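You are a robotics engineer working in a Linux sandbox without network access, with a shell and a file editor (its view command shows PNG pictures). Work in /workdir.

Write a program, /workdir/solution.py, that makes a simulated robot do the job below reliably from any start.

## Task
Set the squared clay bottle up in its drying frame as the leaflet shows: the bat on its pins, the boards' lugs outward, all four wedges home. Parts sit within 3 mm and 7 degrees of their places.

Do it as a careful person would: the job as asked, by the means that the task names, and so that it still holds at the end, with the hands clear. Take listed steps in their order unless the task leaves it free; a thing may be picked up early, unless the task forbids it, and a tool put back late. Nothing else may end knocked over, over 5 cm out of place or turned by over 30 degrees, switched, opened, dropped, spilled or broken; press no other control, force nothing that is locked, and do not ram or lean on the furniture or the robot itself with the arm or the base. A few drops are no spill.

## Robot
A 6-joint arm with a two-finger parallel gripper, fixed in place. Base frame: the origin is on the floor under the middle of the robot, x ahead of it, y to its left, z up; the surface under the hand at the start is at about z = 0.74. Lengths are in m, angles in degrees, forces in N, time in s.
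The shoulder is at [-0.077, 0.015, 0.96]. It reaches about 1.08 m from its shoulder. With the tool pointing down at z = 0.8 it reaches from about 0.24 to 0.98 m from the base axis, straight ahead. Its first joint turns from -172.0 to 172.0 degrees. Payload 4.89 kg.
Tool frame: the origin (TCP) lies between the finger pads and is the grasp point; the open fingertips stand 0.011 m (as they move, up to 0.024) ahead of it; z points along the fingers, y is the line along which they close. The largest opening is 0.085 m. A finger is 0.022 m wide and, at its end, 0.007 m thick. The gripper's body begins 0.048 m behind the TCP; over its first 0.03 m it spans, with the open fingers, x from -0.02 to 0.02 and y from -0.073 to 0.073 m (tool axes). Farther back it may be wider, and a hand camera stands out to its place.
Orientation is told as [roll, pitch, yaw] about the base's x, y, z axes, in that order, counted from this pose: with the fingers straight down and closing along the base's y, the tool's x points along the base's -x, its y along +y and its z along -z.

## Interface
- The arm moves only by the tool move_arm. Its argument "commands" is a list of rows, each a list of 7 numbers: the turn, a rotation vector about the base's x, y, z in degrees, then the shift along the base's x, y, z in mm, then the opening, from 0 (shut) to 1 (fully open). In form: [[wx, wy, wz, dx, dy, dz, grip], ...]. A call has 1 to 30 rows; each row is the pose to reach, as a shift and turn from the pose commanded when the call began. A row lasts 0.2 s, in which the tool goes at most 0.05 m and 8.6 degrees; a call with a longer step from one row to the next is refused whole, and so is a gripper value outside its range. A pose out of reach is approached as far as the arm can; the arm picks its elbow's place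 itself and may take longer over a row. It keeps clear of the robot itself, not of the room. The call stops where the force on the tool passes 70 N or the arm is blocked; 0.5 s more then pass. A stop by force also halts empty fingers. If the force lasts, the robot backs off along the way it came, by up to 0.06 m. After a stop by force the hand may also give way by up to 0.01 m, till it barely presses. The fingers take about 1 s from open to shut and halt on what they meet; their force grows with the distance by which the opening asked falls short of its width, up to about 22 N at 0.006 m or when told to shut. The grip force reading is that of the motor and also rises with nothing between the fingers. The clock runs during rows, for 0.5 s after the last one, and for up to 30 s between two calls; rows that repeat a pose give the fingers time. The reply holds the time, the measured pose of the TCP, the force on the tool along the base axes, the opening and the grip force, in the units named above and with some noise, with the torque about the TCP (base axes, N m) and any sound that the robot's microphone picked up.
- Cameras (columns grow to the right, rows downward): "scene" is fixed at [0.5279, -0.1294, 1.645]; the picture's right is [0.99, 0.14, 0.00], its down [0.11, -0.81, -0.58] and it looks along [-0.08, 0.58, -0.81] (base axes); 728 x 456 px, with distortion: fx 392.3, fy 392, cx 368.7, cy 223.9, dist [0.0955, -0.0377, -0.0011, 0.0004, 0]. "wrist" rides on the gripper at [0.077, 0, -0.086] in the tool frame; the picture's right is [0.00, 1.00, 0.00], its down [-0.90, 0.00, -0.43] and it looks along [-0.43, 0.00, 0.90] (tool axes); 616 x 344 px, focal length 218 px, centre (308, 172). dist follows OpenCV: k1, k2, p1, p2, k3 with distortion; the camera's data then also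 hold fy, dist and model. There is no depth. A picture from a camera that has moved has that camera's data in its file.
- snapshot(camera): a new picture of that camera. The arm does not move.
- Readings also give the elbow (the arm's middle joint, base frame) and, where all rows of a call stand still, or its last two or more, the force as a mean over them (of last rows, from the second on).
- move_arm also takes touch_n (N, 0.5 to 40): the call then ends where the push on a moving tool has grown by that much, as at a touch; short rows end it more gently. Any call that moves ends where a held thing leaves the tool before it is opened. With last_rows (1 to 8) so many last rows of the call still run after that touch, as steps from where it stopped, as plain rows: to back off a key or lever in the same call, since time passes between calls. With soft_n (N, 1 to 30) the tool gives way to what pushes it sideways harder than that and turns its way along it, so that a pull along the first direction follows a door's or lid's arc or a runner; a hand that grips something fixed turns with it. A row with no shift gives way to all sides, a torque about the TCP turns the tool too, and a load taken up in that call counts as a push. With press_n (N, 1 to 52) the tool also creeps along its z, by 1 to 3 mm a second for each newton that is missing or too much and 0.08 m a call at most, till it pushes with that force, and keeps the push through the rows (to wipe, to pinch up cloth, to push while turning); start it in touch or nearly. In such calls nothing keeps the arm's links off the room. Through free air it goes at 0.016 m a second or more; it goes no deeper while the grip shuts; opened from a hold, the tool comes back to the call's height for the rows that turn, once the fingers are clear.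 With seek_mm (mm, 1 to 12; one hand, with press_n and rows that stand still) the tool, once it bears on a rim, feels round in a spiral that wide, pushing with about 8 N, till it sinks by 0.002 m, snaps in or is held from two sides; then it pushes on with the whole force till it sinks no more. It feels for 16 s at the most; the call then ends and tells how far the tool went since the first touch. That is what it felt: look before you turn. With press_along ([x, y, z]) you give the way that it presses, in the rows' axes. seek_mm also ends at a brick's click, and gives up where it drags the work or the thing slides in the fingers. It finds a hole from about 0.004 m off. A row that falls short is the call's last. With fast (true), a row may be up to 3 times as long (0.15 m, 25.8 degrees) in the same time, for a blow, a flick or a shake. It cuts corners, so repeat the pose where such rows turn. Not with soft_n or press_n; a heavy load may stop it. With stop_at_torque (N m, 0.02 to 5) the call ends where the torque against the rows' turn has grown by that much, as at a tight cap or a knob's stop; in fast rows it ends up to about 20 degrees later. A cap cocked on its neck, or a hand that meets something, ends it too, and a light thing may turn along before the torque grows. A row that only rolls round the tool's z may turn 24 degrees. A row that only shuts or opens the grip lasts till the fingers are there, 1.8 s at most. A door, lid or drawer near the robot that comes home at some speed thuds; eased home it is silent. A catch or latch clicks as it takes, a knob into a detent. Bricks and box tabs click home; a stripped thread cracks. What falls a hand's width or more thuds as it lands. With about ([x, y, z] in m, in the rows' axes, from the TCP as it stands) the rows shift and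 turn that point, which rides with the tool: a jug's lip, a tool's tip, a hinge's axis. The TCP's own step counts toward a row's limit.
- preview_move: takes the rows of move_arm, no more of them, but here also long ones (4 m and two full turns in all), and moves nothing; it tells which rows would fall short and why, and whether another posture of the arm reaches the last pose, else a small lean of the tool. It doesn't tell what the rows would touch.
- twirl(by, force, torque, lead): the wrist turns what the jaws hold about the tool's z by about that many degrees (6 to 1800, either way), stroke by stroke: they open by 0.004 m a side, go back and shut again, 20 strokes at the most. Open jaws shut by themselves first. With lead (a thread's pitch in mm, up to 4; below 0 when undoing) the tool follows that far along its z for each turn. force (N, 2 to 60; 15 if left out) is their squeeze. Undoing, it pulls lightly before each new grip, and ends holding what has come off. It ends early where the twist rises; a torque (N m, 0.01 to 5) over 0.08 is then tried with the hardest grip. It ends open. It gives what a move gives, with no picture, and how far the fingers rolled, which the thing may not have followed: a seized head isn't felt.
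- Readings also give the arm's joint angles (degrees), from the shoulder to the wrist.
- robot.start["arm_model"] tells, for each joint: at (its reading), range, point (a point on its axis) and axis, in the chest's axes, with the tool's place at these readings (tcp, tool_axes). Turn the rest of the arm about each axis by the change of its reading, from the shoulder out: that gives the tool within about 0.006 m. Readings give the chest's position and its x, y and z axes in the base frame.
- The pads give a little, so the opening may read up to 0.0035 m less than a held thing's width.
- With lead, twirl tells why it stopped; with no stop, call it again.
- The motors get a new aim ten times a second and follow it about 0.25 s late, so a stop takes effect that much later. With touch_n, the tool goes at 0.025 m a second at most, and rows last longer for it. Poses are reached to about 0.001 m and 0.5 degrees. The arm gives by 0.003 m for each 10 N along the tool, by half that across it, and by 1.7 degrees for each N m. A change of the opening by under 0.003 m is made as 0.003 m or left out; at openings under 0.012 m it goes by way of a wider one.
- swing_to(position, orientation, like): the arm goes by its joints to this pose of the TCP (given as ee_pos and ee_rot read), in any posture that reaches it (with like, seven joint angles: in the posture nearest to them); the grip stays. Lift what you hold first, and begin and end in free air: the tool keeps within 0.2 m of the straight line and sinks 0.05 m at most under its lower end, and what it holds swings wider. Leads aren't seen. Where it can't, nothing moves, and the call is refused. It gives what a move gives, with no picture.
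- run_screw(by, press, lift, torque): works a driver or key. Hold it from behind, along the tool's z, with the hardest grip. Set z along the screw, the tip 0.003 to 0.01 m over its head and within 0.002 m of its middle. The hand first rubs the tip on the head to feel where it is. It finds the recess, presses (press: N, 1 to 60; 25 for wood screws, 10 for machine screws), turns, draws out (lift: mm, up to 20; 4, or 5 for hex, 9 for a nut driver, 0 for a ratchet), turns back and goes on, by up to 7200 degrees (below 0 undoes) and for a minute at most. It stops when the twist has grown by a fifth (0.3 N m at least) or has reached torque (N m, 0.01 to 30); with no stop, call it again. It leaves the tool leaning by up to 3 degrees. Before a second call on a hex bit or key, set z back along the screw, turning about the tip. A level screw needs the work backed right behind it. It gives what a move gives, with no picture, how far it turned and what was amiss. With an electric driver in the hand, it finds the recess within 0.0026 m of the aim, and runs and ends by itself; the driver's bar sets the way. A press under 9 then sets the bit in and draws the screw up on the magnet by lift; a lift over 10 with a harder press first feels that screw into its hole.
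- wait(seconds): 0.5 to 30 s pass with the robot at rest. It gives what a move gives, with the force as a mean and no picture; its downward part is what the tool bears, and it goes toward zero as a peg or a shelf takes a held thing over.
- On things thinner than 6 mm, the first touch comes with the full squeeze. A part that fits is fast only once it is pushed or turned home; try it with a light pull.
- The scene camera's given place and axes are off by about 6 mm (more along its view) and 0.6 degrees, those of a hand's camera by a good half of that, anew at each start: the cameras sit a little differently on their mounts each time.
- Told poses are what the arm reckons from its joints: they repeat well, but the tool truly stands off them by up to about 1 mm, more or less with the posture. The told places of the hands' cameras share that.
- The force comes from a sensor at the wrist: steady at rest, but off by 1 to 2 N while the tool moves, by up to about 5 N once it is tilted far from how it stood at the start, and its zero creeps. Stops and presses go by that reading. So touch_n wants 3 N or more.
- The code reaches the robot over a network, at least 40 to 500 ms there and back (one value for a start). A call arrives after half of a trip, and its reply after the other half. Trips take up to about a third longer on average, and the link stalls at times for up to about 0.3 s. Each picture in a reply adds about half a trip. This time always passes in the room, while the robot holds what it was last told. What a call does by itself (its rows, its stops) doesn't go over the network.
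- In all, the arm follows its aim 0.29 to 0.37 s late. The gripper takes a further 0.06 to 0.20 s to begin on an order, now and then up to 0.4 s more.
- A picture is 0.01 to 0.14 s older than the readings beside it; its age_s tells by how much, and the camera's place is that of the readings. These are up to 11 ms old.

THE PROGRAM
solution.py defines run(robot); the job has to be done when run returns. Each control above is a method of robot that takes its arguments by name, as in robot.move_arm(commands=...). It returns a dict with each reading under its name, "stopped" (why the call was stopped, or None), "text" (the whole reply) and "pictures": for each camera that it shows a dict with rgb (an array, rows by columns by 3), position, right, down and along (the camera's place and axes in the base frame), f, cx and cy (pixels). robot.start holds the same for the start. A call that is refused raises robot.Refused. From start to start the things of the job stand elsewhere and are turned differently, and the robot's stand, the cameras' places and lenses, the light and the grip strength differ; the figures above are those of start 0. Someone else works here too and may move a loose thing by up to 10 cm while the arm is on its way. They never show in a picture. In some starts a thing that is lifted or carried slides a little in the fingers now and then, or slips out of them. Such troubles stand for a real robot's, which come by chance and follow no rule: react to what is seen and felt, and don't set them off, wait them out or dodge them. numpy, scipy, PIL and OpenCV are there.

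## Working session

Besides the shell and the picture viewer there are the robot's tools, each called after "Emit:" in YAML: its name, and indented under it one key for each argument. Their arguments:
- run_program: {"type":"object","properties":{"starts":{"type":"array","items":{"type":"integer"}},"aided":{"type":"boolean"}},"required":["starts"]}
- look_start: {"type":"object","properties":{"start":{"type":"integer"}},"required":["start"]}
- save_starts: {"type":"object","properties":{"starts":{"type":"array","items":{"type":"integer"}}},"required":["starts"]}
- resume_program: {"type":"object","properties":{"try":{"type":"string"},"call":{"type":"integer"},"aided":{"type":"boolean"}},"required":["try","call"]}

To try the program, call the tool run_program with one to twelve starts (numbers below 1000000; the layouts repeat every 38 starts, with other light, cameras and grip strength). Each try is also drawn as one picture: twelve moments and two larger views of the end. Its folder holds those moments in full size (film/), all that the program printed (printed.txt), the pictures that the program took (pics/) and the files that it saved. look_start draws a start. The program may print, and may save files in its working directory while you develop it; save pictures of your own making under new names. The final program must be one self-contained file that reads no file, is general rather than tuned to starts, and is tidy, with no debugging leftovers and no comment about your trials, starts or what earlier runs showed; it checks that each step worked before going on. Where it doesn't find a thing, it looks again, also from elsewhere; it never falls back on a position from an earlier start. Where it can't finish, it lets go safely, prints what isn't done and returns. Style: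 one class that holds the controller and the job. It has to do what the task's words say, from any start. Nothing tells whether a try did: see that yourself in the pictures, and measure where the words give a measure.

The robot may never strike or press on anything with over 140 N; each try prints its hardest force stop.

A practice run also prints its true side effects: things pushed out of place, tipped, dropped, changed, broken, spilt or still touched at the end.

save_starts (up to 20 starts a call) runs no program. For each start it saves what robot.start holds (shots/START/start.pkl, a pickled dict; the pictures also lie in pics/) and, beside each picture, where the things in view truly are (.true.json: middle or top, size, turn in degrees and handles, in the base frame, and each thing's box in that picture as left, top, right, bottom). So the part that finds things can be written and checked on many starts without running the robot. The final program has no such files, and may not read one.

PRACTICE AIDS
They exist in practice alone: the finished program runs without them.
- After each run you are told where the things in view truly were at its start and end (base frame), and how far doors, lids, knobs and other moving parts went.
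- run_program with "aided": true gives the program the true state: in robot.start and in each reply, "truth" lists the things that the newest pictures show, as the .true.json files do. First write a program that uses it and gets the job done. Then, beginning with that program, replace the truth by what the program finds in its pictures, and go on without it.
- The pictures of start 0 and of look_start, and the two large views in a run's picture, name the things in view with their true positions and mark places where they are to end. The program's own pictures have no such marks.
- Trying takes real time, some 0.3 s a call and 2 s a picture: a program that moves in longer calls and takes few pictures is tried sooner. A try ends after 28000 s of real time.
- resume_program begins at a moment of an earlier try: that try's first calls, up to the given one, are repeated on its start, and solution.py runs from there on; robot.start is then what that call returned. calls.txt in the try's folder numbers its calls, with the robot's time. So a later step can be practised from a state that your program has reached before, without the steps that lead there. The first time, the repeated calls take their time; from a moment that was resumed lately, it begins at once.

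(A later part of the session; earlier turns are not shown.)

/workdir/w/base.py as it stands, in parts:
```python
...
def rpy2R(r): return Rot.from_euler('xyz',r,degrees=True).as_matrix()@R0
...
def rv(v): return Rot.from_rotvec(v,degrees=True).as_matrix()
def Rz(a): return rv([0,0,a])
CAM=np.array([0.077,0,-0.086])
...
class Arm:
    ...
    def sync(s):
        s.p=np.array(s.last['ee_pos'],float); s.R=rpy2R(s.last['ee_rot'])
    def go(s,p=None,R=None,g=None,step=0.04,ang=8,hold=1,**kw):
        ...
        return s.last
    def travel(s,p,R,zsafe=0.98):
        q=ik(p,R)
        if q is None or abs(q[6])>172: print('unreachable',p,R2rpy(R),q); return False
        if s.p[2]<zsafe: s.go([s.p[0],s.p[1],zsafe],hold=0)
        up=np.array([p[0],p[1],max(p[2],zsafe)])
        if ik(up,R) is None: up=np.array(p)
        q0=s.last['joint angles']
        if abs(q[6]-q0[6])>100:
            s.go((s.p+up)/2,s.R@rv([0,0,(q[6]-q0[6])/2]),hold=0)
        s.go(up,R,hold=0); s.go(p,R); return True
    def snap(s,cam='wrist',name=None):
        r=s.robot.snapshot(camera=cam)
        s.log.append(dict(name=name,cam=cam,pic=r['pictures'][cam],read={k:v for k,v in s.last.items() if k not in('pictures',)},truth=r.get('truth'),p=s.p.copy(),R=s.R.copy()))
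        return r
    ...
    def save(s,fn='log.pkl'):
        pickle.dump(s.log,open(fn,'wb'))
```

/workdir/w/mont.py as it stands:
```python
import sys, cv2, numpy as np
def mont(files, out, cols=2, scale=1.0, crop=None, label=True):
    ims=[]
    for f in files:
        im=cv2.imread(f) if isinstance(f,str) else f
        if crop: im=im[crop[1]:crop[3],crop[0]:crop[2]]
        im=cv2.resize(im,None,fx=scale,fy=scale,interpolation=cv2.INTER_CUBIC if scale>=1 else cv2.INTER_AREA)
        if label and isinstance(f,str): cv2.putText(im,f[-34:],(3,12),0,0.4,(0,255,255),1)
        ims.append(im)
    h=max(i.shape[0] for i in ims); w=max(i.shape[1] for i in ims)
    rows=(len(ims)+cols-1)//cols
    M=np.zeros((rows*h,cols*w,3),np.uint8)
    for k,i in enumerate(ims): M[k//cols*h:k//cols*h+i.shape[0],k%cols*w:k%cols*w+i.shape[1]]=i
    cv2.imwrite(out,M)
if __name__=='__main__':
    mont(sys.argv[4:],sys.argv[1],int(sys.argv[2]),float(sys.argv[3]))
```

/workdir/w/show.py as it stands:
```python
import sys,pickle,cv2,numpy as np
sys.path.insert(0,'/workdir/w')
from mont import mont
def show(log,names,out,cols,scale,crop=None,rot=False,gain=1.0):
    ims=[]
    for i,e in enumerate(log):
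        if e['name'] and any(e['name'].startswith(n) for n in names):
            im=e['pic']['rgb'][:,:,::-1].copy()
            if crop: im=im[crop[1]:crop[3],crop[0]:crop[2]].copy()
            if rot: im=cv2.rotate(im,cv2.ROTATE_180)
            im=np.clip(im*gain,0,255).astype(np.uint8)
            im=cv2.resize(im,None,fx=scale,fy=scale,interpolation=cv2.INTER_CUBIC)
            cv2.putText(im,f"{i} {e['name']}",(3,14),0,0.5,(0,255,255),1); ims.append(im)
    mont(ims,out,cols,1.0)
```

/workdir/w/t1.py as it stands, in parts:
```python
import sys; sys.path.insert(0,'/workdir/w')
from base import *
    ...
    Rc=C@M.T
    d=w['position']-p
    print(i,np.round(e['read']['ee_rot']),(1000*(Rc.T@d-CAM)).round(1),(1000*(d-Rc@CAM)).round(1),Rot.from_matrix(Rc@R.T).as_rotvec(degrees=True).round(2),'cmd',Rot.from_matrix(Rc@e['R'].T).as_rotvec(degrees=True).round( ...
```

```bash
cd /workdir; cat > w/cal.py <<'E'
import sys; sys.path.insert(0,'/workdir/w')
from base import *
import cv2
from scipy.optimize import least_squares
_a=np.radians(25.5)
MOUNT=np.array([[0,1,0],[-np.cos(_a),0,-np.sin(_a)],[-np.sin(_a),0,np.cos(_a)]]).T
class V:
    def __init__(s,e,mode='ee',off=None):
        w=e['pic']; s.rgb=w['rgb']; s.name=e['name']
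        s.Rt=rpy2R(e['read']['ee_rot']); s.pt=np.array(e['read']['ee_pos'])
        C=np.c_[w['right'],w['down'],w['along']]; C=Rot.from_matrix(C).as_matrix()
        s.Rc=C@MOUNT.T; s.pc=np.array(w['position'])
        s.x=np.zeros(8)
    def pose(s,x=None):
        x=s.x if x is None else x
        return s.Rt@MOUNT@rv(x[:3]), s.pt+s.Rt@(CAM+x[3:6]*1e-3), 218.3*(1+x[7]*1e-2)
    def proj(s,P,x=None):
        R,c,f=s.pose(x); q=(np.asarray(P,float)-c)@R
        return q[...,:2]/q[...,2:]*f+[307.5,171.5]
    def ray(s,uv,x=None):
        R,c,f=s.pose(x); uv=np.asarray(uv,float)
        return c,np.concatenate([(uv-[307.5,171.5])/f,np.ones(uv.shape[:-1]+(1,))],-1)@R.T
    def plane(s,uv,z,x=None):
        c,d=s.ray(uv,x); return c+d*((z-c[2])/d[...,2:])
def views(log,mode='cam'):
    vs=[V(e) if e['cam']=='wrist' else None for e in log]; W=[v for v in vs if v]
    if mode=='cam':
        dR=Rot.from_matrix([v.Rc@v.Rt.T for v in W]).mean().as_matrix()
        for v in W: v.Rt=dR.T@v.Rc
        dp=np.mean([v.pc-v.Rt@CAM-v.pt for v in W],0)
        print('dp',dp*1e3,np.std([v.pc-v.Rt@CAM-v.pt for v in W],0)*1e3)
        for v in W: v.pt=v.pc-v.Rt@CAM-dp
    return vs
MASK=np.ones((344,616),np.uint8); MASK[196:,:250]=0; MASK[196:,366:]=0; MASK[305:]=0
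def ortho(v,x,org,size,res):
    gx,gy=np.meshgrid(org[0]+np.arange(size[0])*res,org[1]+np.arange(size[1])*res)
    P=np.stack([gx,gy,np.full_like(gx,0.74+x[6]*1e-3)],-1)
    R,c,f=v.pose(x); q=(P-c)@R
    uv=v.proj(P,x).astype(np.float32)
    g=np.log(v.rgb.astype(np.float32)[...,1:].mean(2)+8)
    o=cv2.remap(g,uv[...,0],uv[...,1],cv2.INTER_CUBIC,borderMode=cv2.BORDER_REPLICATE)
    m=cv2.remap(MASK,uv[...,0],uv[...,1],cv2.INTER_NEAREST)*(q[...,2]>0.02)*(np.linalg.norm(P-c,axis=-1)<1.7*(c[2]-0.74))
    o=cv2.GaussianBlur(o,(0,0),1.0)-cv2.GaussianBlur(o,(0,0),5)
    o=o/np.sqrt(cv2.GaussianBlur(o*o,(0,0),8)+1e-4)
    return np.clip(128+45*o,0,255).astype(np.uint8),cv2.erode(m.astype(np.uint8),np.ones((25,25)))
def calibrate(W,x=None,res=0.0012,free=8,verbose=True):
    x=np.zeros(8) if x is None else x
    cs=np.array([v.pose()[1][:2] for v in W]); org=cs.min(0)-0.35; size=((cs.max(0)+0.35-org)/res).astype(int)
    for it in range(3):
        O=[ortho(v,x,org,size,res) for v in W]; M=[]
        for i in range(len(W)):
            pts=cv2.goodFeaturesToTrack(O[i][0],300,0.05,12,mask=O[i][1],blockSize=15)
            if pts is None: continue
            for j in range(i+1,len(W)):
                p=pts[O[j][1][pts[:,0,1].astype(int),pts[:,0,0].astype(int)]>0]
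                if len(p)<10: continue
                q,ok,err=cv2.calcOpticalFlowPyrLK(O[i][0],O[j][0],p,None,winSize=(25,25),maxLevel=1 if it==0 else 0)
                k=(ok[:,0]>0)&(err[:,0]<20)
                if k.sum()<8: continue
                to=lambda a,v:v.proj(np.c_[org+a[k,0]*res,np.full(k.sum(),0.74+x[6]*1e-3)],x)
                M.append((i,j,to(p,W[i]),to(q,W[j])))
        def f(y):
            z=0.74+y[6]*1e-3
            r=[(W[i].plane(a,z,y)-W[j].plane(b,z,y))[:,:2].ravel()*1e3 for i,j,a,b in M]
            return np.r_[np.concatenate(r),y[7]*(1000 if free<8 else 0.1)]
        o=least_squares(f,x,loss='cauchy',f_scale=1.0 if it==0 else 0.3); x=o.x
        if verbose: print(it,len(M),len(o.fun)//2,x,'med',np.median(abs(o.fun)))
    for v in W: v.x=x
    return x,M
if __name__=='__main__':
    log=pickle.load(open(sys.argv[1],'rb'))
    for mode in ('ee','cam'):
        W=[v for v in views(log,mode) if v and not v.name.startswith('leaf')]
        for free in (7,8):
            t=time.time(); x,M=calibrate(W,free=free); print(mode,time.time()-t)
    pickle.dump(x,open(sys.argv[1].replace('log.pkl','x.pkl'),'wb'))
E
python3 w/cal.py runs/005_start22/log.pkl
```

```text
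0 56 1153 [ 0.0287  0.0149 -0.0483 -1.3237  0.5447  5.3255 -0.1972  0.    ] med 0.3036163034699224
1 53 1011 [ 0.0265 -0.002  -0.0546 -1.3528  0.6547  5.3319 -0.1642  0.    ] med 0.2901248297670911
2 54 1024 [ 0.0254 -0.0017 -0.0549 -1.3525  0.6562  5.3334 -0.162   0.    ] med 0.29484606030663607
ee 19.848615884780884
0 55 1142 [ 0.0261  0.0096 -0.0547 -1.3129  0.5937  5.3478 -0.2051  0.003 ] med 0.29551373383834845
1 54 1032 [ 0.0186  0.0071 -0.0542 -1.2515  0.6014  5.1695 -0.1588  0.0851] med 0.30339443797897103
2 54 1024 [ 0.0219  0.0074 -0.0531 -1.2701  0.6004  5.192  -0.1637  0.0694] med 0.3051923721770766
ee 19.436086654663086
dp [ 1.0004 -0.0886  0.4237] [0.1605 0.1791 0.1532]
0 57 1163 [-0.001   0.0371 -0.0581 -1.1029  0.4758  5.4258 -0.2723 -0.    ] med 0.2399716685986264
1 54 1029 [ 0.0078  0.0376 -0.0588 -1.1524  0.4752  5.3807 -0.2498 -0.    ] med 0.23923630016575714
2 55 1039 [ 0.0083  0.0371 -0.0588 -1.1533  0.4767  5.3777 -0.246  -0.    ] med 0.24024486337015372
cam 18.63153624534607
0 55 1132 [ 0.003   0.0352 -0.0577 -1.2538  0.492   5.7141 -0.2737 -0.15  ] med 0.2339311681177625
1 53 1013 [ 0.0134  0.0326 -0.058  -1.3295  0.5075  5.7173 -0.2542 -0.1746] med 0.236381898380017
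2 53 1015 [ 0.0124  0.0344 -0.058  -1.3163  0.4966  5.7016 -0.2548 -0.1635] med 0.23565311468781713
cam 16.061882495880127
```

```bash
cd /workdir; cat > w/orth.py <<'E'
import sys; sys.path.insert(0,'/workdir/w')
from cal import *
from mont import mont
def load(run,x=None):
    log=pickle.load(open(f'/workdir/runs/{run}/log.pkl','rb')); vs=views(log)
    for v in vs:
        if v: v.x=np.array(x)
    return log,vs
X22=[0.0083,0.0371,-0.0588,-1.1533,0.4767,5.3777,-0.246,0]
def plane_view(v,o,ax,ay,rx,ry,s=5,gain=1.4,grid=10,lab=''):
    gx,gy=np.meshgrid(np.arange(rx[0],rx[1],1/s),np.arange(ry[1],ry[0],-1/s))
    P=np.array(o)+gx[...,None]*1e-3*np.array(ax)+gy[...,None]*1e-3*np.array(ay)
    uv=v.proj(P).astype(np.float32)
    im=np.clip(cv2.remap(v.rgb[...,::-1].copy(),uv[...,0],uv[...,1],cv2.INTER_CUBIC)*gain,0,255).astype(np.uint8)
    for a in range(int(np.ceil(rx[0]/grid))*grid,rx[1],grid):
        for b in range(int(np.ceil(ry[0]/grid))*grid,ry[1],grid):
            cv2.circle(im,(int((a-rx[0])*s),int((ry[1]-b)*s)),1,(255,255,0),-1)
        if a%(2*grid)==0: cv2.putText(im,str(a),(int((a-rx[0])*s)-8,im.shape[0]-3),0,0.35,(255,255,255),1)
    for b in range(int(np.ceil(ry[0]/grid))*grid,ry[1],grid):
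        if b%(2*grid)==0: cv2.putText(im,str(b),(0,int((ry[1]-b)*s)+3),0,0.35,(255,255,255),1)
    cv2.putText(im,lab,(30,12),0,0.45,(0,255,255),1)
    return im
E
python3 - <<'E'
import sys; sys.path.insert(0,'/workdir/w')
from orth import *
log,vs=load('005_start22',X22)
A=Rz(46); ex,ey,ez=A.T; o=np.array([0.722,0.093,0.74])
ims=[plane_view(vs[23],o-0.027*ex,ey,ez,(-30,30),(-8,130),5,1.1,10,'board side'),
 plane_view(vs[24],o+0.009*ey,ex,ez,(-40,40),(-8,130),5,1.2,10,'flat side'),
 plane_view(vs[25],o-0.001*ey,ex,ez,(-40,40),(-8,130),5,1.2,10,'lug side'),
 ]
A=Rz(-112); ex,ey,ez=A.T; o=np.array([0.46,0.237,0.74])
ims+=[plane_view(vs[27],o,ey,ez,(-45,45),(-8,165),4,1.5,10,'bottle mid'),plane_view(vs[27],o+0.028*ex,ey,ez,(-45,45),(-8,165),4,1.5,10,'bottle face')]
h=max(i.shape[0] for i in ims)
cv2.imwrite('/workdir/w/m1.png',np.hstack([np.pad(i,((0,h-i.shape[0]),(0,0),(0,0))) for i in ims]))
ex,ey,ez=Rz(-34).T
ims=[plane_view(vs[4],[0.291,0.631,0.797],ex,ey,(-105,105),(-105,105),3,1.2,10,'bat 797'),plane_view(vs[5],[0.291,0.631,0.797],ex,ey,(-105,105),(-105,105),3,1.2,10,'bat 797')]
ex,ey,ez=Rz(-83).T
ims+=[plane_view(vs[18],[0.737,0.518,0.756],ex,ey,(-80,80),(-80,80),3.9,1.6,10,'collar')]
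cv2.imwrite('/workdir/w/m2.png',np.hstack([np.pad(i,((0,640-i.shape[0]),(0,0),(0,0))) for i in ims]))
E
```

```text
dp [ 1.0004 -0.0886  0.4237] [0.1605 0.1791 0.1532]
```

View /workdir/w/m1.png

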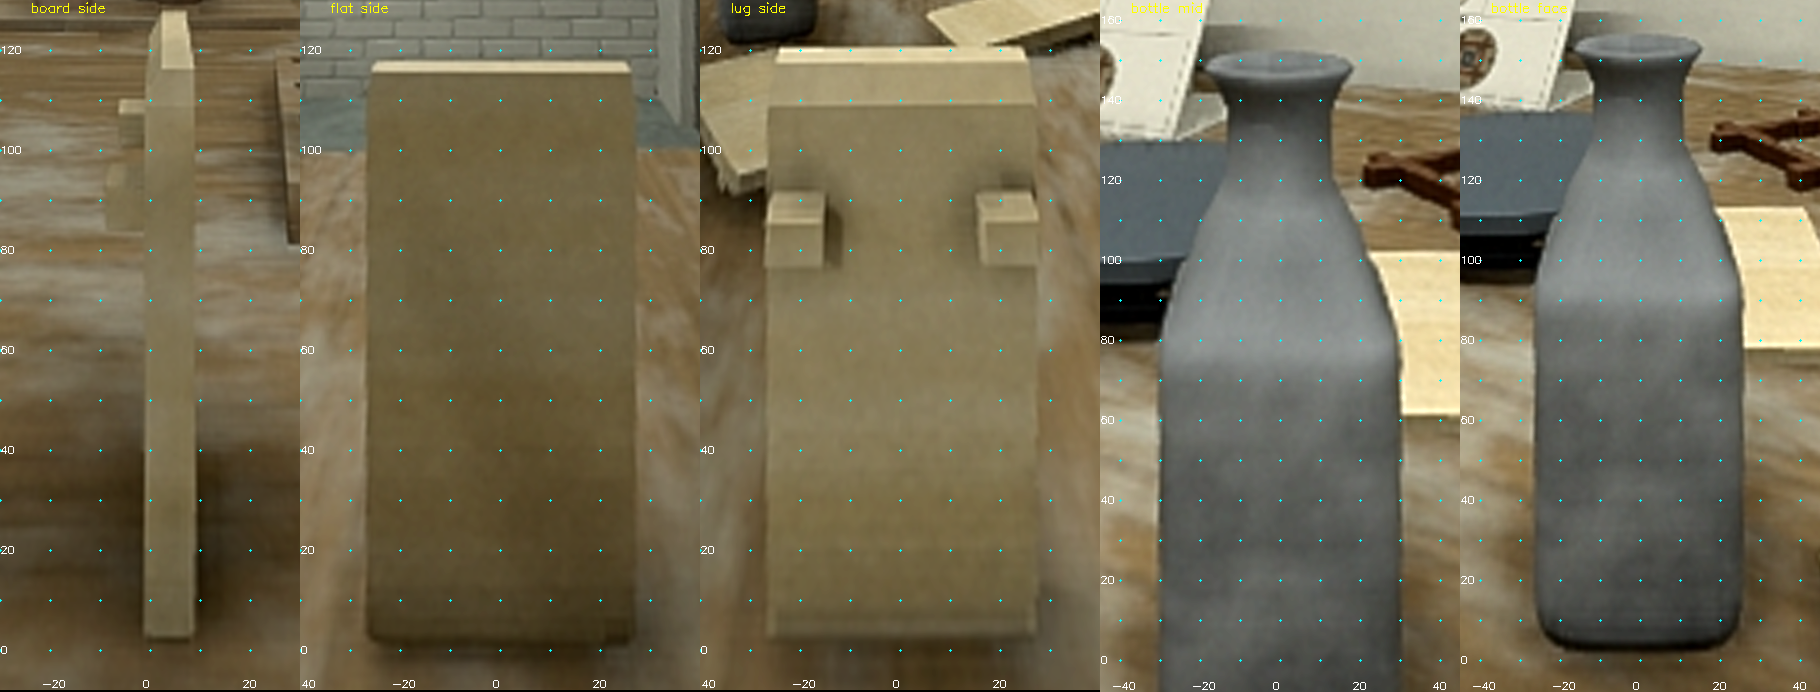

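View /workdir/w/m2.png

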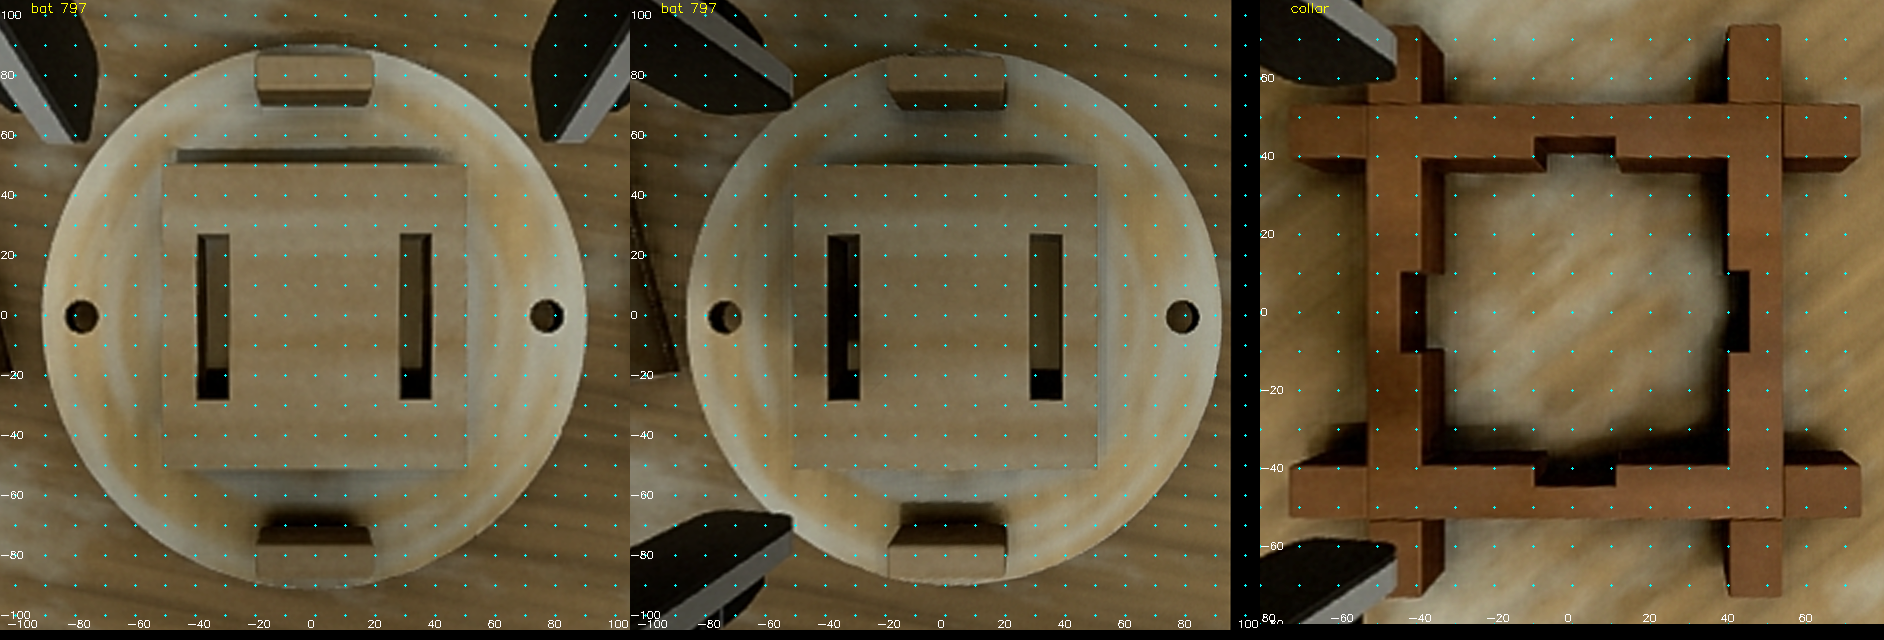

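```bash
cd /workdir; python3 - <<'E'
import re
s=open('w/base.py').read()
s=s.replace("""    def travel(s""","""    def exact(s,p,R,n=2):
        for i in range(n):
            d=np.array(p)-s.last['ee_pos']; w=Rot.from_matrix(R@rpy2R(s.last['ee_rot']).T).as_rotvec(degrees=True)
            print('  err',(d*1e3).round(2),w.round(2))
            s.last=s.robot.move_arm(commands=[[*map(float,w),*map(float,d*1e3),s.g]]*2)
        d=np.array(p)-s.last['ee_pos']; w=Rot.from_matrix(R@rpy2R(s.last['ee_rot']).T).as_rotvec(degrees=True)
        print('  err',(d*1e3).round(2),w.round(2)); s.p=np.array(p,float); s.R=R
    def show(s,tag=''):
        r=s.last; print(tag,'t',r['t'],'p',r['ee_pos'],r['ee_rot'],'F',r['force'],'T',r['torque'],'w',r['grip_width'],r['grip_force'],r['stopped'])
    def touch(s,d,n=4,step=0.002):
        d=np.array(d); m=int(min(30,np.ceil(np.linalg.norm(d)/step)))
        s.last=s.robot.move_arm(commands=[[0,0,0,*map(float,d*1e3*k/m),s.g] for k in range(1,m+1)],touch_n=n); s.sync(); s.show('touch')
    def travel(s""")
open('w/base.py','w').write(s)
E
cat w/base.py > solution.py; cat >> solution.py <<'E'
def run(robot):
    a=Arm(robot)
    R=rpy2R([0,0,56])
    a.travel([0.25,0.42,0.80],R)
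    for g in (1,0.85,0.71,0.64,0.5,0.33,0.16,0.0):
        a.go([0.25,0.42,0.775],R,g,hold=3); a.show('g %.2f'%g); a.snap(name='g%.2f'%g)
        a.touch([0,0,-0.03],3,0.001)
        if g==1: print(a.last['text'])
        a.last=robot.wait(seconds=0.5); a.show('wait')
    a.go([0.25,0.42,0.85],R,0.71)
    for yaw in (-34,56):
        R=rpy2R([0,0,yaw]); p=[0.2908,0.6307,0.825]
        a.travel(p,R,0.85); a.exact(p,R); a.show('over'); a.snap(name='over')
        a.touch([0,0,-0.04],3); a.snap(name='in')
        a.last=robot.wait(seconds=0.5); a.show('wait')
        if yaw==-34: a.go(p,R)
    a.go(a.p+[0,0,0.002])
    a.go(g=0.5); a.show('grip'); a.snap(name='grip')
    a.go(a.p+[0,0,0.03],step=0.005,hold=4); a.show('lift'); a.snap(name='lift'); a.snap('scene','lift')
    a.save()
E
```

```text
(no output)
```

Emit:
run_program:
  starts: [22]
  aided: true

```text
start 22: the program ran to its end; ended at 95 s after 59 calls; force stops 0; side effects: df bat is still touched; picture: runs/006_start22/film.png
truly, at the start (base frame, m): slotted bat middle [0.291, 0.631, 0.783], turned -34.0 degrees; squared clay bottle middle [0.46, 0.237, 0.815], turned -112.0 degrees; wooden collar middle [0.737, 0.518, 0.748], turned -83.0 degrees; drying board middle [0.743, 0.252, 0.806], turned -35.0 degrees; drying board middle [0.58, 0.349, 0.746], turned 157.0 degrees; drying board middle [0.554, 0.171, 0.746], turned 74.0 degrees; drying board middle [0.722, 0.093, 0.798], turned 46.0 degrees; red wedge middle [0.154, 0.706, 0.777], turned -19.0 degrees; red wedge middle [0.169, 0.751, 0.777], turned -19.0 degrees; red wedge middle [0.185, 0.796, 0.777], turned -19.0 degrees; red wedge middle [0.2, 0.842, 0.777], turned -19.0 degrees; board rack middle [0.79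, 0.319, 0.753], turned -35.0 degrees
truly, at the end (base frame, m): slotted bat middle [0.291, 0.63, 0.813], turned -34.0 degrees; squared clay bottle middle [0.46, 0.237, 0.815], turned -112.0 degrees; wooden collar middle [0.737, 0.518, 0.748], turned -83.0 degrees; drying board middle [0.743, 0.252, 0.806], turned -35.0 degrees; drying board middle [0.58, 0.349, 0.746], turned 157.0 degrees; drying board middle [0.554, 0.171, 0.746], turned 74.0 degrees; red wedge middle [0.154, 0.706, 0.777], turned -19.0 degrees; red wedge middle [0.169, 0.751, 0.777], turned -19.0 degrees; red wedge middle [0.185, 0.796, 0.777], turned -19.0 degrees; red wedge middle [0.2, 0.842, 0.777], turned -19.0 degrees; wedge rack middle [0.179, 0.78, 0.762], turned -19.0 degrees; leaflet middle [0.485, 0.931, 0.873], turned -47.0 degrees
0] F [0.2, 0.0, 0.4] T [0.01, 0.0, 0.03] w 0.0283 0.0 None
g 0.16 t 51.3 p [0.2505, 0.4199, 0.7745] [0.0, 0.0, 56.0] F [0.0, 0.1, -0.2] T [0.0, -0.01, -0.01] w 0.0133 0.0 None
touch t 55.0 p [0.2507, 0.42, 0.7641] [0.0, 0.0, 56.0] F [-0.2, 0.6, 0.0] T [-0.08, -0.03, 0.04] w 0.0133 0.1 stopped in row 14: the force on the tool changed by as much as was asked; the commanded pose now lies on the row's line, as far along as the tool got
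wait t 56.2 p [0.2507, 0.42, 0.764] [0.0, 0.0, 56.0] F [-0.2, 0.4, 0.3] T [-0.04, -0.03, 0.04] w 0.0133 0.0 None
g 0.00 t 57.8 p [0.2493, 0.4199, 0.7746] [0.0, 0.0, 56.0] F [-0.1, 0.1, -0.1] T [-0.01, -0.02, 0.0] w 0.0 17.4 None
touch t 61.4 p [0.2494, 0.42, 0.7639] [0.0, 0.0, 56.0] F [0.1, 0.1, 0.1] T [-0.01, 0.01, 0.01] w 0.0 16.8 stopped in row 13: the force on the tool changed by as much as was asked; the commanded pose now lies on the row's line, as far along as the tool got
wait t 62.6 p [0.2495, 0.42, 0.7639] [0.0, 0.0, 56.0] F [-0.5, -0.1, -0.1] T [0.03, -0.08, 0.01] w 0.0 17.2 None
  err [-0.1 -0.1  0.3] [ 0.08 -0.06 -0.1 ]
  err [0.  0.  0.2] [ 0.08 -0.06 -0.1 ]
  err [0.  0.  0.3] [ 0.08 -0.06 -0.1 ]
over t 70.7 p [0.2908, 0.6307, 0.8247] [-0.1, 0.0, -33.9] F [0.0, -0.4, 0.1] T [0.07, -0.02, 0.03] w 0.0608 0.1 None
touch t 73.7 p [0.2909, 0.6309, 0.8096] [0.0, 0.0, -34.4] F [-0.4, -0.1, 0.5] T [0.02, -0.06, 0.03] w 0.0608 0.1 stopped in row 10: the force on the tool changed by as much as was asked; the commanded pose now lies on the row's line, as far along as the tool got
wait t 75.1 p [0.2909, 0.631, 0.8097] [0.0, 0.0, -34.4] F [-0.1, 0.3, 0.1] T [-0.04, -0.03, 0.03] w 0.0608 0.0 None
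  err [ 0.1  0.4 -0.3] [-0.17 -0.25 -0.2 ]
  err [ 0.1  0.4 -0.1] [-0.17 -0.25 -0.2 ]
  err [-0.4 -0.5 -0.1] [0.39 0.22 0.3 ]
over t 84.0 p [0.2912, 0.6312, 0.8251] [-0.4, 0.2, 55.7] F [0.3, 0.0, 0.3] T [-0.01, 0.04, 0.0] w 0.0608 0.0 None
touch t 87.0 p [0.2914, 0.6317, 0.8099] [-0.4, 0.2, 55.7] F [0.4, -0.1, 0.6] T [0.01, 0.03, 0.03] w 0.0608 0.1 stopped in row 10: the force on the tool changed by as much as was asked; the commanded pose now lies on the row's line, as far along as the tool got
wait t 88.4 p [0.2914, 0.6317, 0.8099] [-0.4, 0.2, 55.7] F [0.1, -0.3, 1.0] T [0.04, 0.0, 0.02] w 0.0608 0.1 None
grip t 91.1 p [0.2917, 0.6315, 0.812] [-0.4, 0.1, 55.7] F [0.1, 0.6, -0.2] T [-0.02, -0.1, 0.04] w 0.0567 22.7 None
lift t 94.3 p [0.2912, 0.6309, 0.8413] [-0.4, 0.2, 55.7] F [-0.2, 0.0, -3.4] T [0.0, -0.05, 0.0] w 0.0567 22.4 None
```

```bash
cd /workdir; cat runs/006*/printed.txt | cut -c1-220
```

```text
g 1.00 t 6.4 p [0.25, 0.4202, 0.7749] [0.0, 0.0, 56.0] F [0.0, -0.1, 0.0] T [0.02, -0.03, 0.02] w 0.0853 0.0 None
touch t 12.7 p [0.2498, 0.4201, 0.7507] [0.0, 0.0, 56.0] F [-0.4, 0.3, 0.5] T [-0.04, -0.08, 0.02] w 0.0853 0.1 stopped in row 26: the force on the tool changed by as much as was asked; the commanded pose now lies on the
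t: 12.7
ee_pos: [0.2498, 0.4201, 0.7507]
ee_rot: [0.0, 0.0, 56.0]
force: [-0.4, 0.3, 0.5]
torque: [-0.04, -0.08, 0.02]
grip_width: 0.0853
grip_force: 0.1
joint angles: [48.8, 24.2, 0.0, 130.6, 154.9, 90.0, -7.3]
elbow: [0.17, 0.1361, 1.3481]
joints allow a turn about the tool's z of: [180.0, -160.0]
chest position: [-0.0, 0.0002, 0.96]
chest axes: [[1.0, 0.0, 0.0], [0.0, 1.0, 0.0], [0.0, 0.0, 1.0]]
stopped in row 26: the force on the tool changed by as much as was asked; the commanded pose now lies on the row's line, as far along as the tool got
wait t 13.9 p [0.2498, 0.4201, 0.7507] [0.0, 0.0, 56.0] F [-0.5, 0.4, 0.3] T [-0.04, -0.07, 0.02] w 0.0853 0.0 None
g 0.85 t 15.5 p [0.2499, 0.4201, 0.7749] [0.0, 0.0, 56.0] F [-0.3, -0.2, -0.3] T [0.03, -0.07, 0.0] w 0.0723 0.0 None
touch t 20.8 p [0.2496, 0.4202, 0.7555] [0.0, 0.0, 56.0] F [-0.3, 0.0, 1.1] T [-0.04, 0.0, 0.02] w 0.0723 0.2 stopped in row 21: the force on the tool changed by as much as was asked; the commanded pose now lies on the r
wait t 22.1 p [0.2496, 0.4202, 0.7555] [0.0, 0.0, 56.0] F [-0.4, -0.2, 0.8] T [-0.01, -0.03, 0.02] w 0.0723 0.1 None
g 0.71 t 23.6 p [0.2506, 0.4202, 0.7743] [0.0, 0.0, 56.0] F [-0.3, -0.4, -0.3] T [0.05, -0.07, -0.01] w 0.0603 0.1 None
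touch t 28.2 p [0.2505, 0.4202, 0.7589] [0.0, 0.0, 56.0] F [-0.2, 0.5, 0.4] T [-0.09, -0.04, 0.02] w 0.0603 0.1 stopped in row 18: the force on the tool changed by as much as was asked; the commanded pose now lies on the
wait t 29.4 p [0.2506, 0.4203, 0.7589] [0.0, 0.0, 56.0] F [-0.5, 0.1, 0.1] T [-0.03, -0.07, 0.02] w 0.0603 0.0 None
g 0.64 t 31.0 p [0.2507, 0.4202, 0.7744] [0.0, 0.0, 56.0] F [-0.3, -0.4, 0.0] T [0.06, -0.05, 0.01] w 0.0543 0.1 None
touch t 35.3 p [0.2503, 0.4199, 0.7599] [0.0, 0.0, 56.0] F [-0.3, 0.1, 0.3] T [-0.01, -0.09, 0.03] w 0.0543 0.1 stopped in row 17: the force on the tool changed by as much as was asked; the commanded pose now lies on the
wait t 36.5 p [0.2504, 0.4199, 0.7599] [0.0, 0.0, 56.0] F [-0.3, 0.3, 0.2] T [-0.04, -0.08, 0.03] w 0.0543 0.2 None
g 0.50 t 38.1 p [0.2494, 0.4198, 0.7749] [0.0, 0.0, 56.0] F [-0.2, 0.2, -0.3] T [-0.02, -0.04, 0.0] w 0.0424 0.0 None
touch t 42.1 p [0.2498, 0.4199, 0.7622] [0.0, 0.0, 56.0] F [0.1, 0.0, -0.2] T [0.0, -0.01, 0.03] w 0.0424 0.0 stopped in row 16: the force on the tool changed by as much as was asked; the commanded pose now lies on the r
wait t 43.3 p [0.2498, 0.42, 0.7622] [0.0, 0.0, 56.0] F [0.2, -0.1, 0.0] T [-0.01, 0.02, 0.03] w 0.0424 0.0 None
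g 0.33 t 44.8 p [0.2498, 0.4199, 0.7748] [0.0, 0.0, 56.0] F [-0.2, -0.1, 0.0] T [0.0, -0.03, -0.01] w 0.0283 0.1 None
touch t 48.6 p [0.2497, 0.4199, 0.7635] [0.0, 0.0, 56.0] F [0.0, -0.2, 0.5] T [0.02, -0.02, 0.02] w 0.0283 0.0 stopped in row 14: the force on the tool changed by as much as was asked; the commanded pose now lies on the 
wait t 49.8 p [0.2498, 0.42, 0.7635] [0.0, 0.0, 56.0] F [0.2, 0.0, 0.4] T [0.01, 0.0, 0.03] w 0.0283 0.0 None
g 0.16 t 51.3 p [0.2505, 0.4199, 0.7745] [0.0, 0.0, 56.0] F [0.0, 0.1, -0.2] T [0.0, -0.01, -0.01] w 0.0133 0.0 None
touch t 55.0 p [0.2507, 0.42, 0.7641] [0.0, 0.0, 56.0] F [-0.2, 0.6, 0.0] T [-0.08, -0.03, 0.04] w 0.0133 0.1 stopped in row 14: the force on the tool changed by as much as was asked; the commanded pose now lies on the r
wait t 56.2 p [0.2507, 0.42, 0.764] [0.0, 0.0, 56.0] F [-0.2, 0.4, 0.3] T [-0.04, -0.03, 0.04] w 0.0133 0.0 None
g 0.00 t 57.8 p [0.2493, 0.4199, 0.7746] [0.0, 0.0, 56.0] F [-0.1, 0.1, -0.1] T [-0.01, -0.02, 0.0] w 0.0 17.4 None
touch t 61.4 p [0.2494, 0.42, 0.7639] [0.0, 0.0, 56.0] F [0.1, 0.1, 0.1] T [-0.01, 0.01, 0.01] w 0.0 16.8 stopped in row 13: the force on the tool changed by as much as was asked; the commanded pose now lies on the row's
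wait t 62.6 p [0.2495, 0.42, 0.7639] [0.0, 0.0, 56.0] F [-0.5, -0.1, -0.1] T [0.03, -0.08, 0.01] w 0.0 17.2 None
  err [-0.1 -0.1  0.3] [ 0.08 -0.06 -0.1 ]
  err [0.  0.  0.2] [ 0.08 -0.06 -0.1 ]
  err [0.  0.  0.3] [ 0.08 -0.06 -0.1 ]
over t 70.7 p [0.2908, 0.6307, 0.8247] [-0.1, 0.0, -33.9] F [0.0, -0.4, 0.1] T [0.07, -0.02, 0.03] w 0.0608 0.1 None
touch t 73.7 p [0.2909, 0.6309, 0.8096] [0.0, 0.0, -34.4] F [-0.4, -0.1, 0.5] T [0.02, -0.06, 0.03] w 0.0608 0.1 stopped in row 10: the force on the tool changed by as much as was asked; the commanded pose now lies on th
wait t 75.1 p [0.2909, 0.631, 0.8097] [0.0, 0.0, -34.4] F [-0.1, 0.3, 0.1] T [-0.04, -0.03, 0.03] w 0.0608 0.0 None
  err [ 0.1  0.4 -0.3] [-0.17 -0.25 -0.2 ]
  err [ 0.1  0.4 -0.1] [-0.17 -0.25 -0.2 ]
  err [-0.4 -0.5 -0.1] [0.39 0.22 0.3 ]
over t 84.0 p [0.2912, 0.6312, 0.8251] [-0.4, 0.2, 55.7] F [0.3, 0.0, 0.3] T [-0.01, 0.04, 0.0] w 0.0608 0.0 None
touch t 87.0 p [0.2914, 0.6317, 0.8099] [-0.4, 0.2, 55.7] F [0.4, -0.1, 0.6] T [0.01, 0.03, 0.03] w 0.0608 0.1 stopped in row 10: the force on the tool changed by as much as was asked; the commanded pose now lies on the 
wait t 88.4 p [0.2914, 0.6317, 0.8099] [-0.4, 0.2, 55.7] F [0.1, -0.3, 1.0] T [0.04, 0.0, 0.02] w 0.0608 0.1 None
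grip t 91.1 p [0.2917, 0.6315, 0.812] [-0.4, 0.1, 55.7] F [0.1, 0.6, -0.2] T [-0.02, -0.1, 0.04] w 0.0567 22.7 None
lift t 94.3 p [0.2912, 0.6309, 0.8413] [-0.4, 0.2, 55.7] F [-0.2, 0.0, -3.4] T [0.0, -0.05, 0.0] w 0.0567 22.4 None
```

```bash
cd /workdir; python3 - <<'E'
import sys; sys.path.insert(0,'/workdir/w')
from show import *
log=pickle.load(open('/workdir/runs/006_start22/log.pkl','rb'))
show(log,['g1.','g0.64','g0.16','over','in','lift'],'/workdir/w/m1.png',3,1.25,(80,40,536,344),False,1.8)
E
```

```text
(no output)
```

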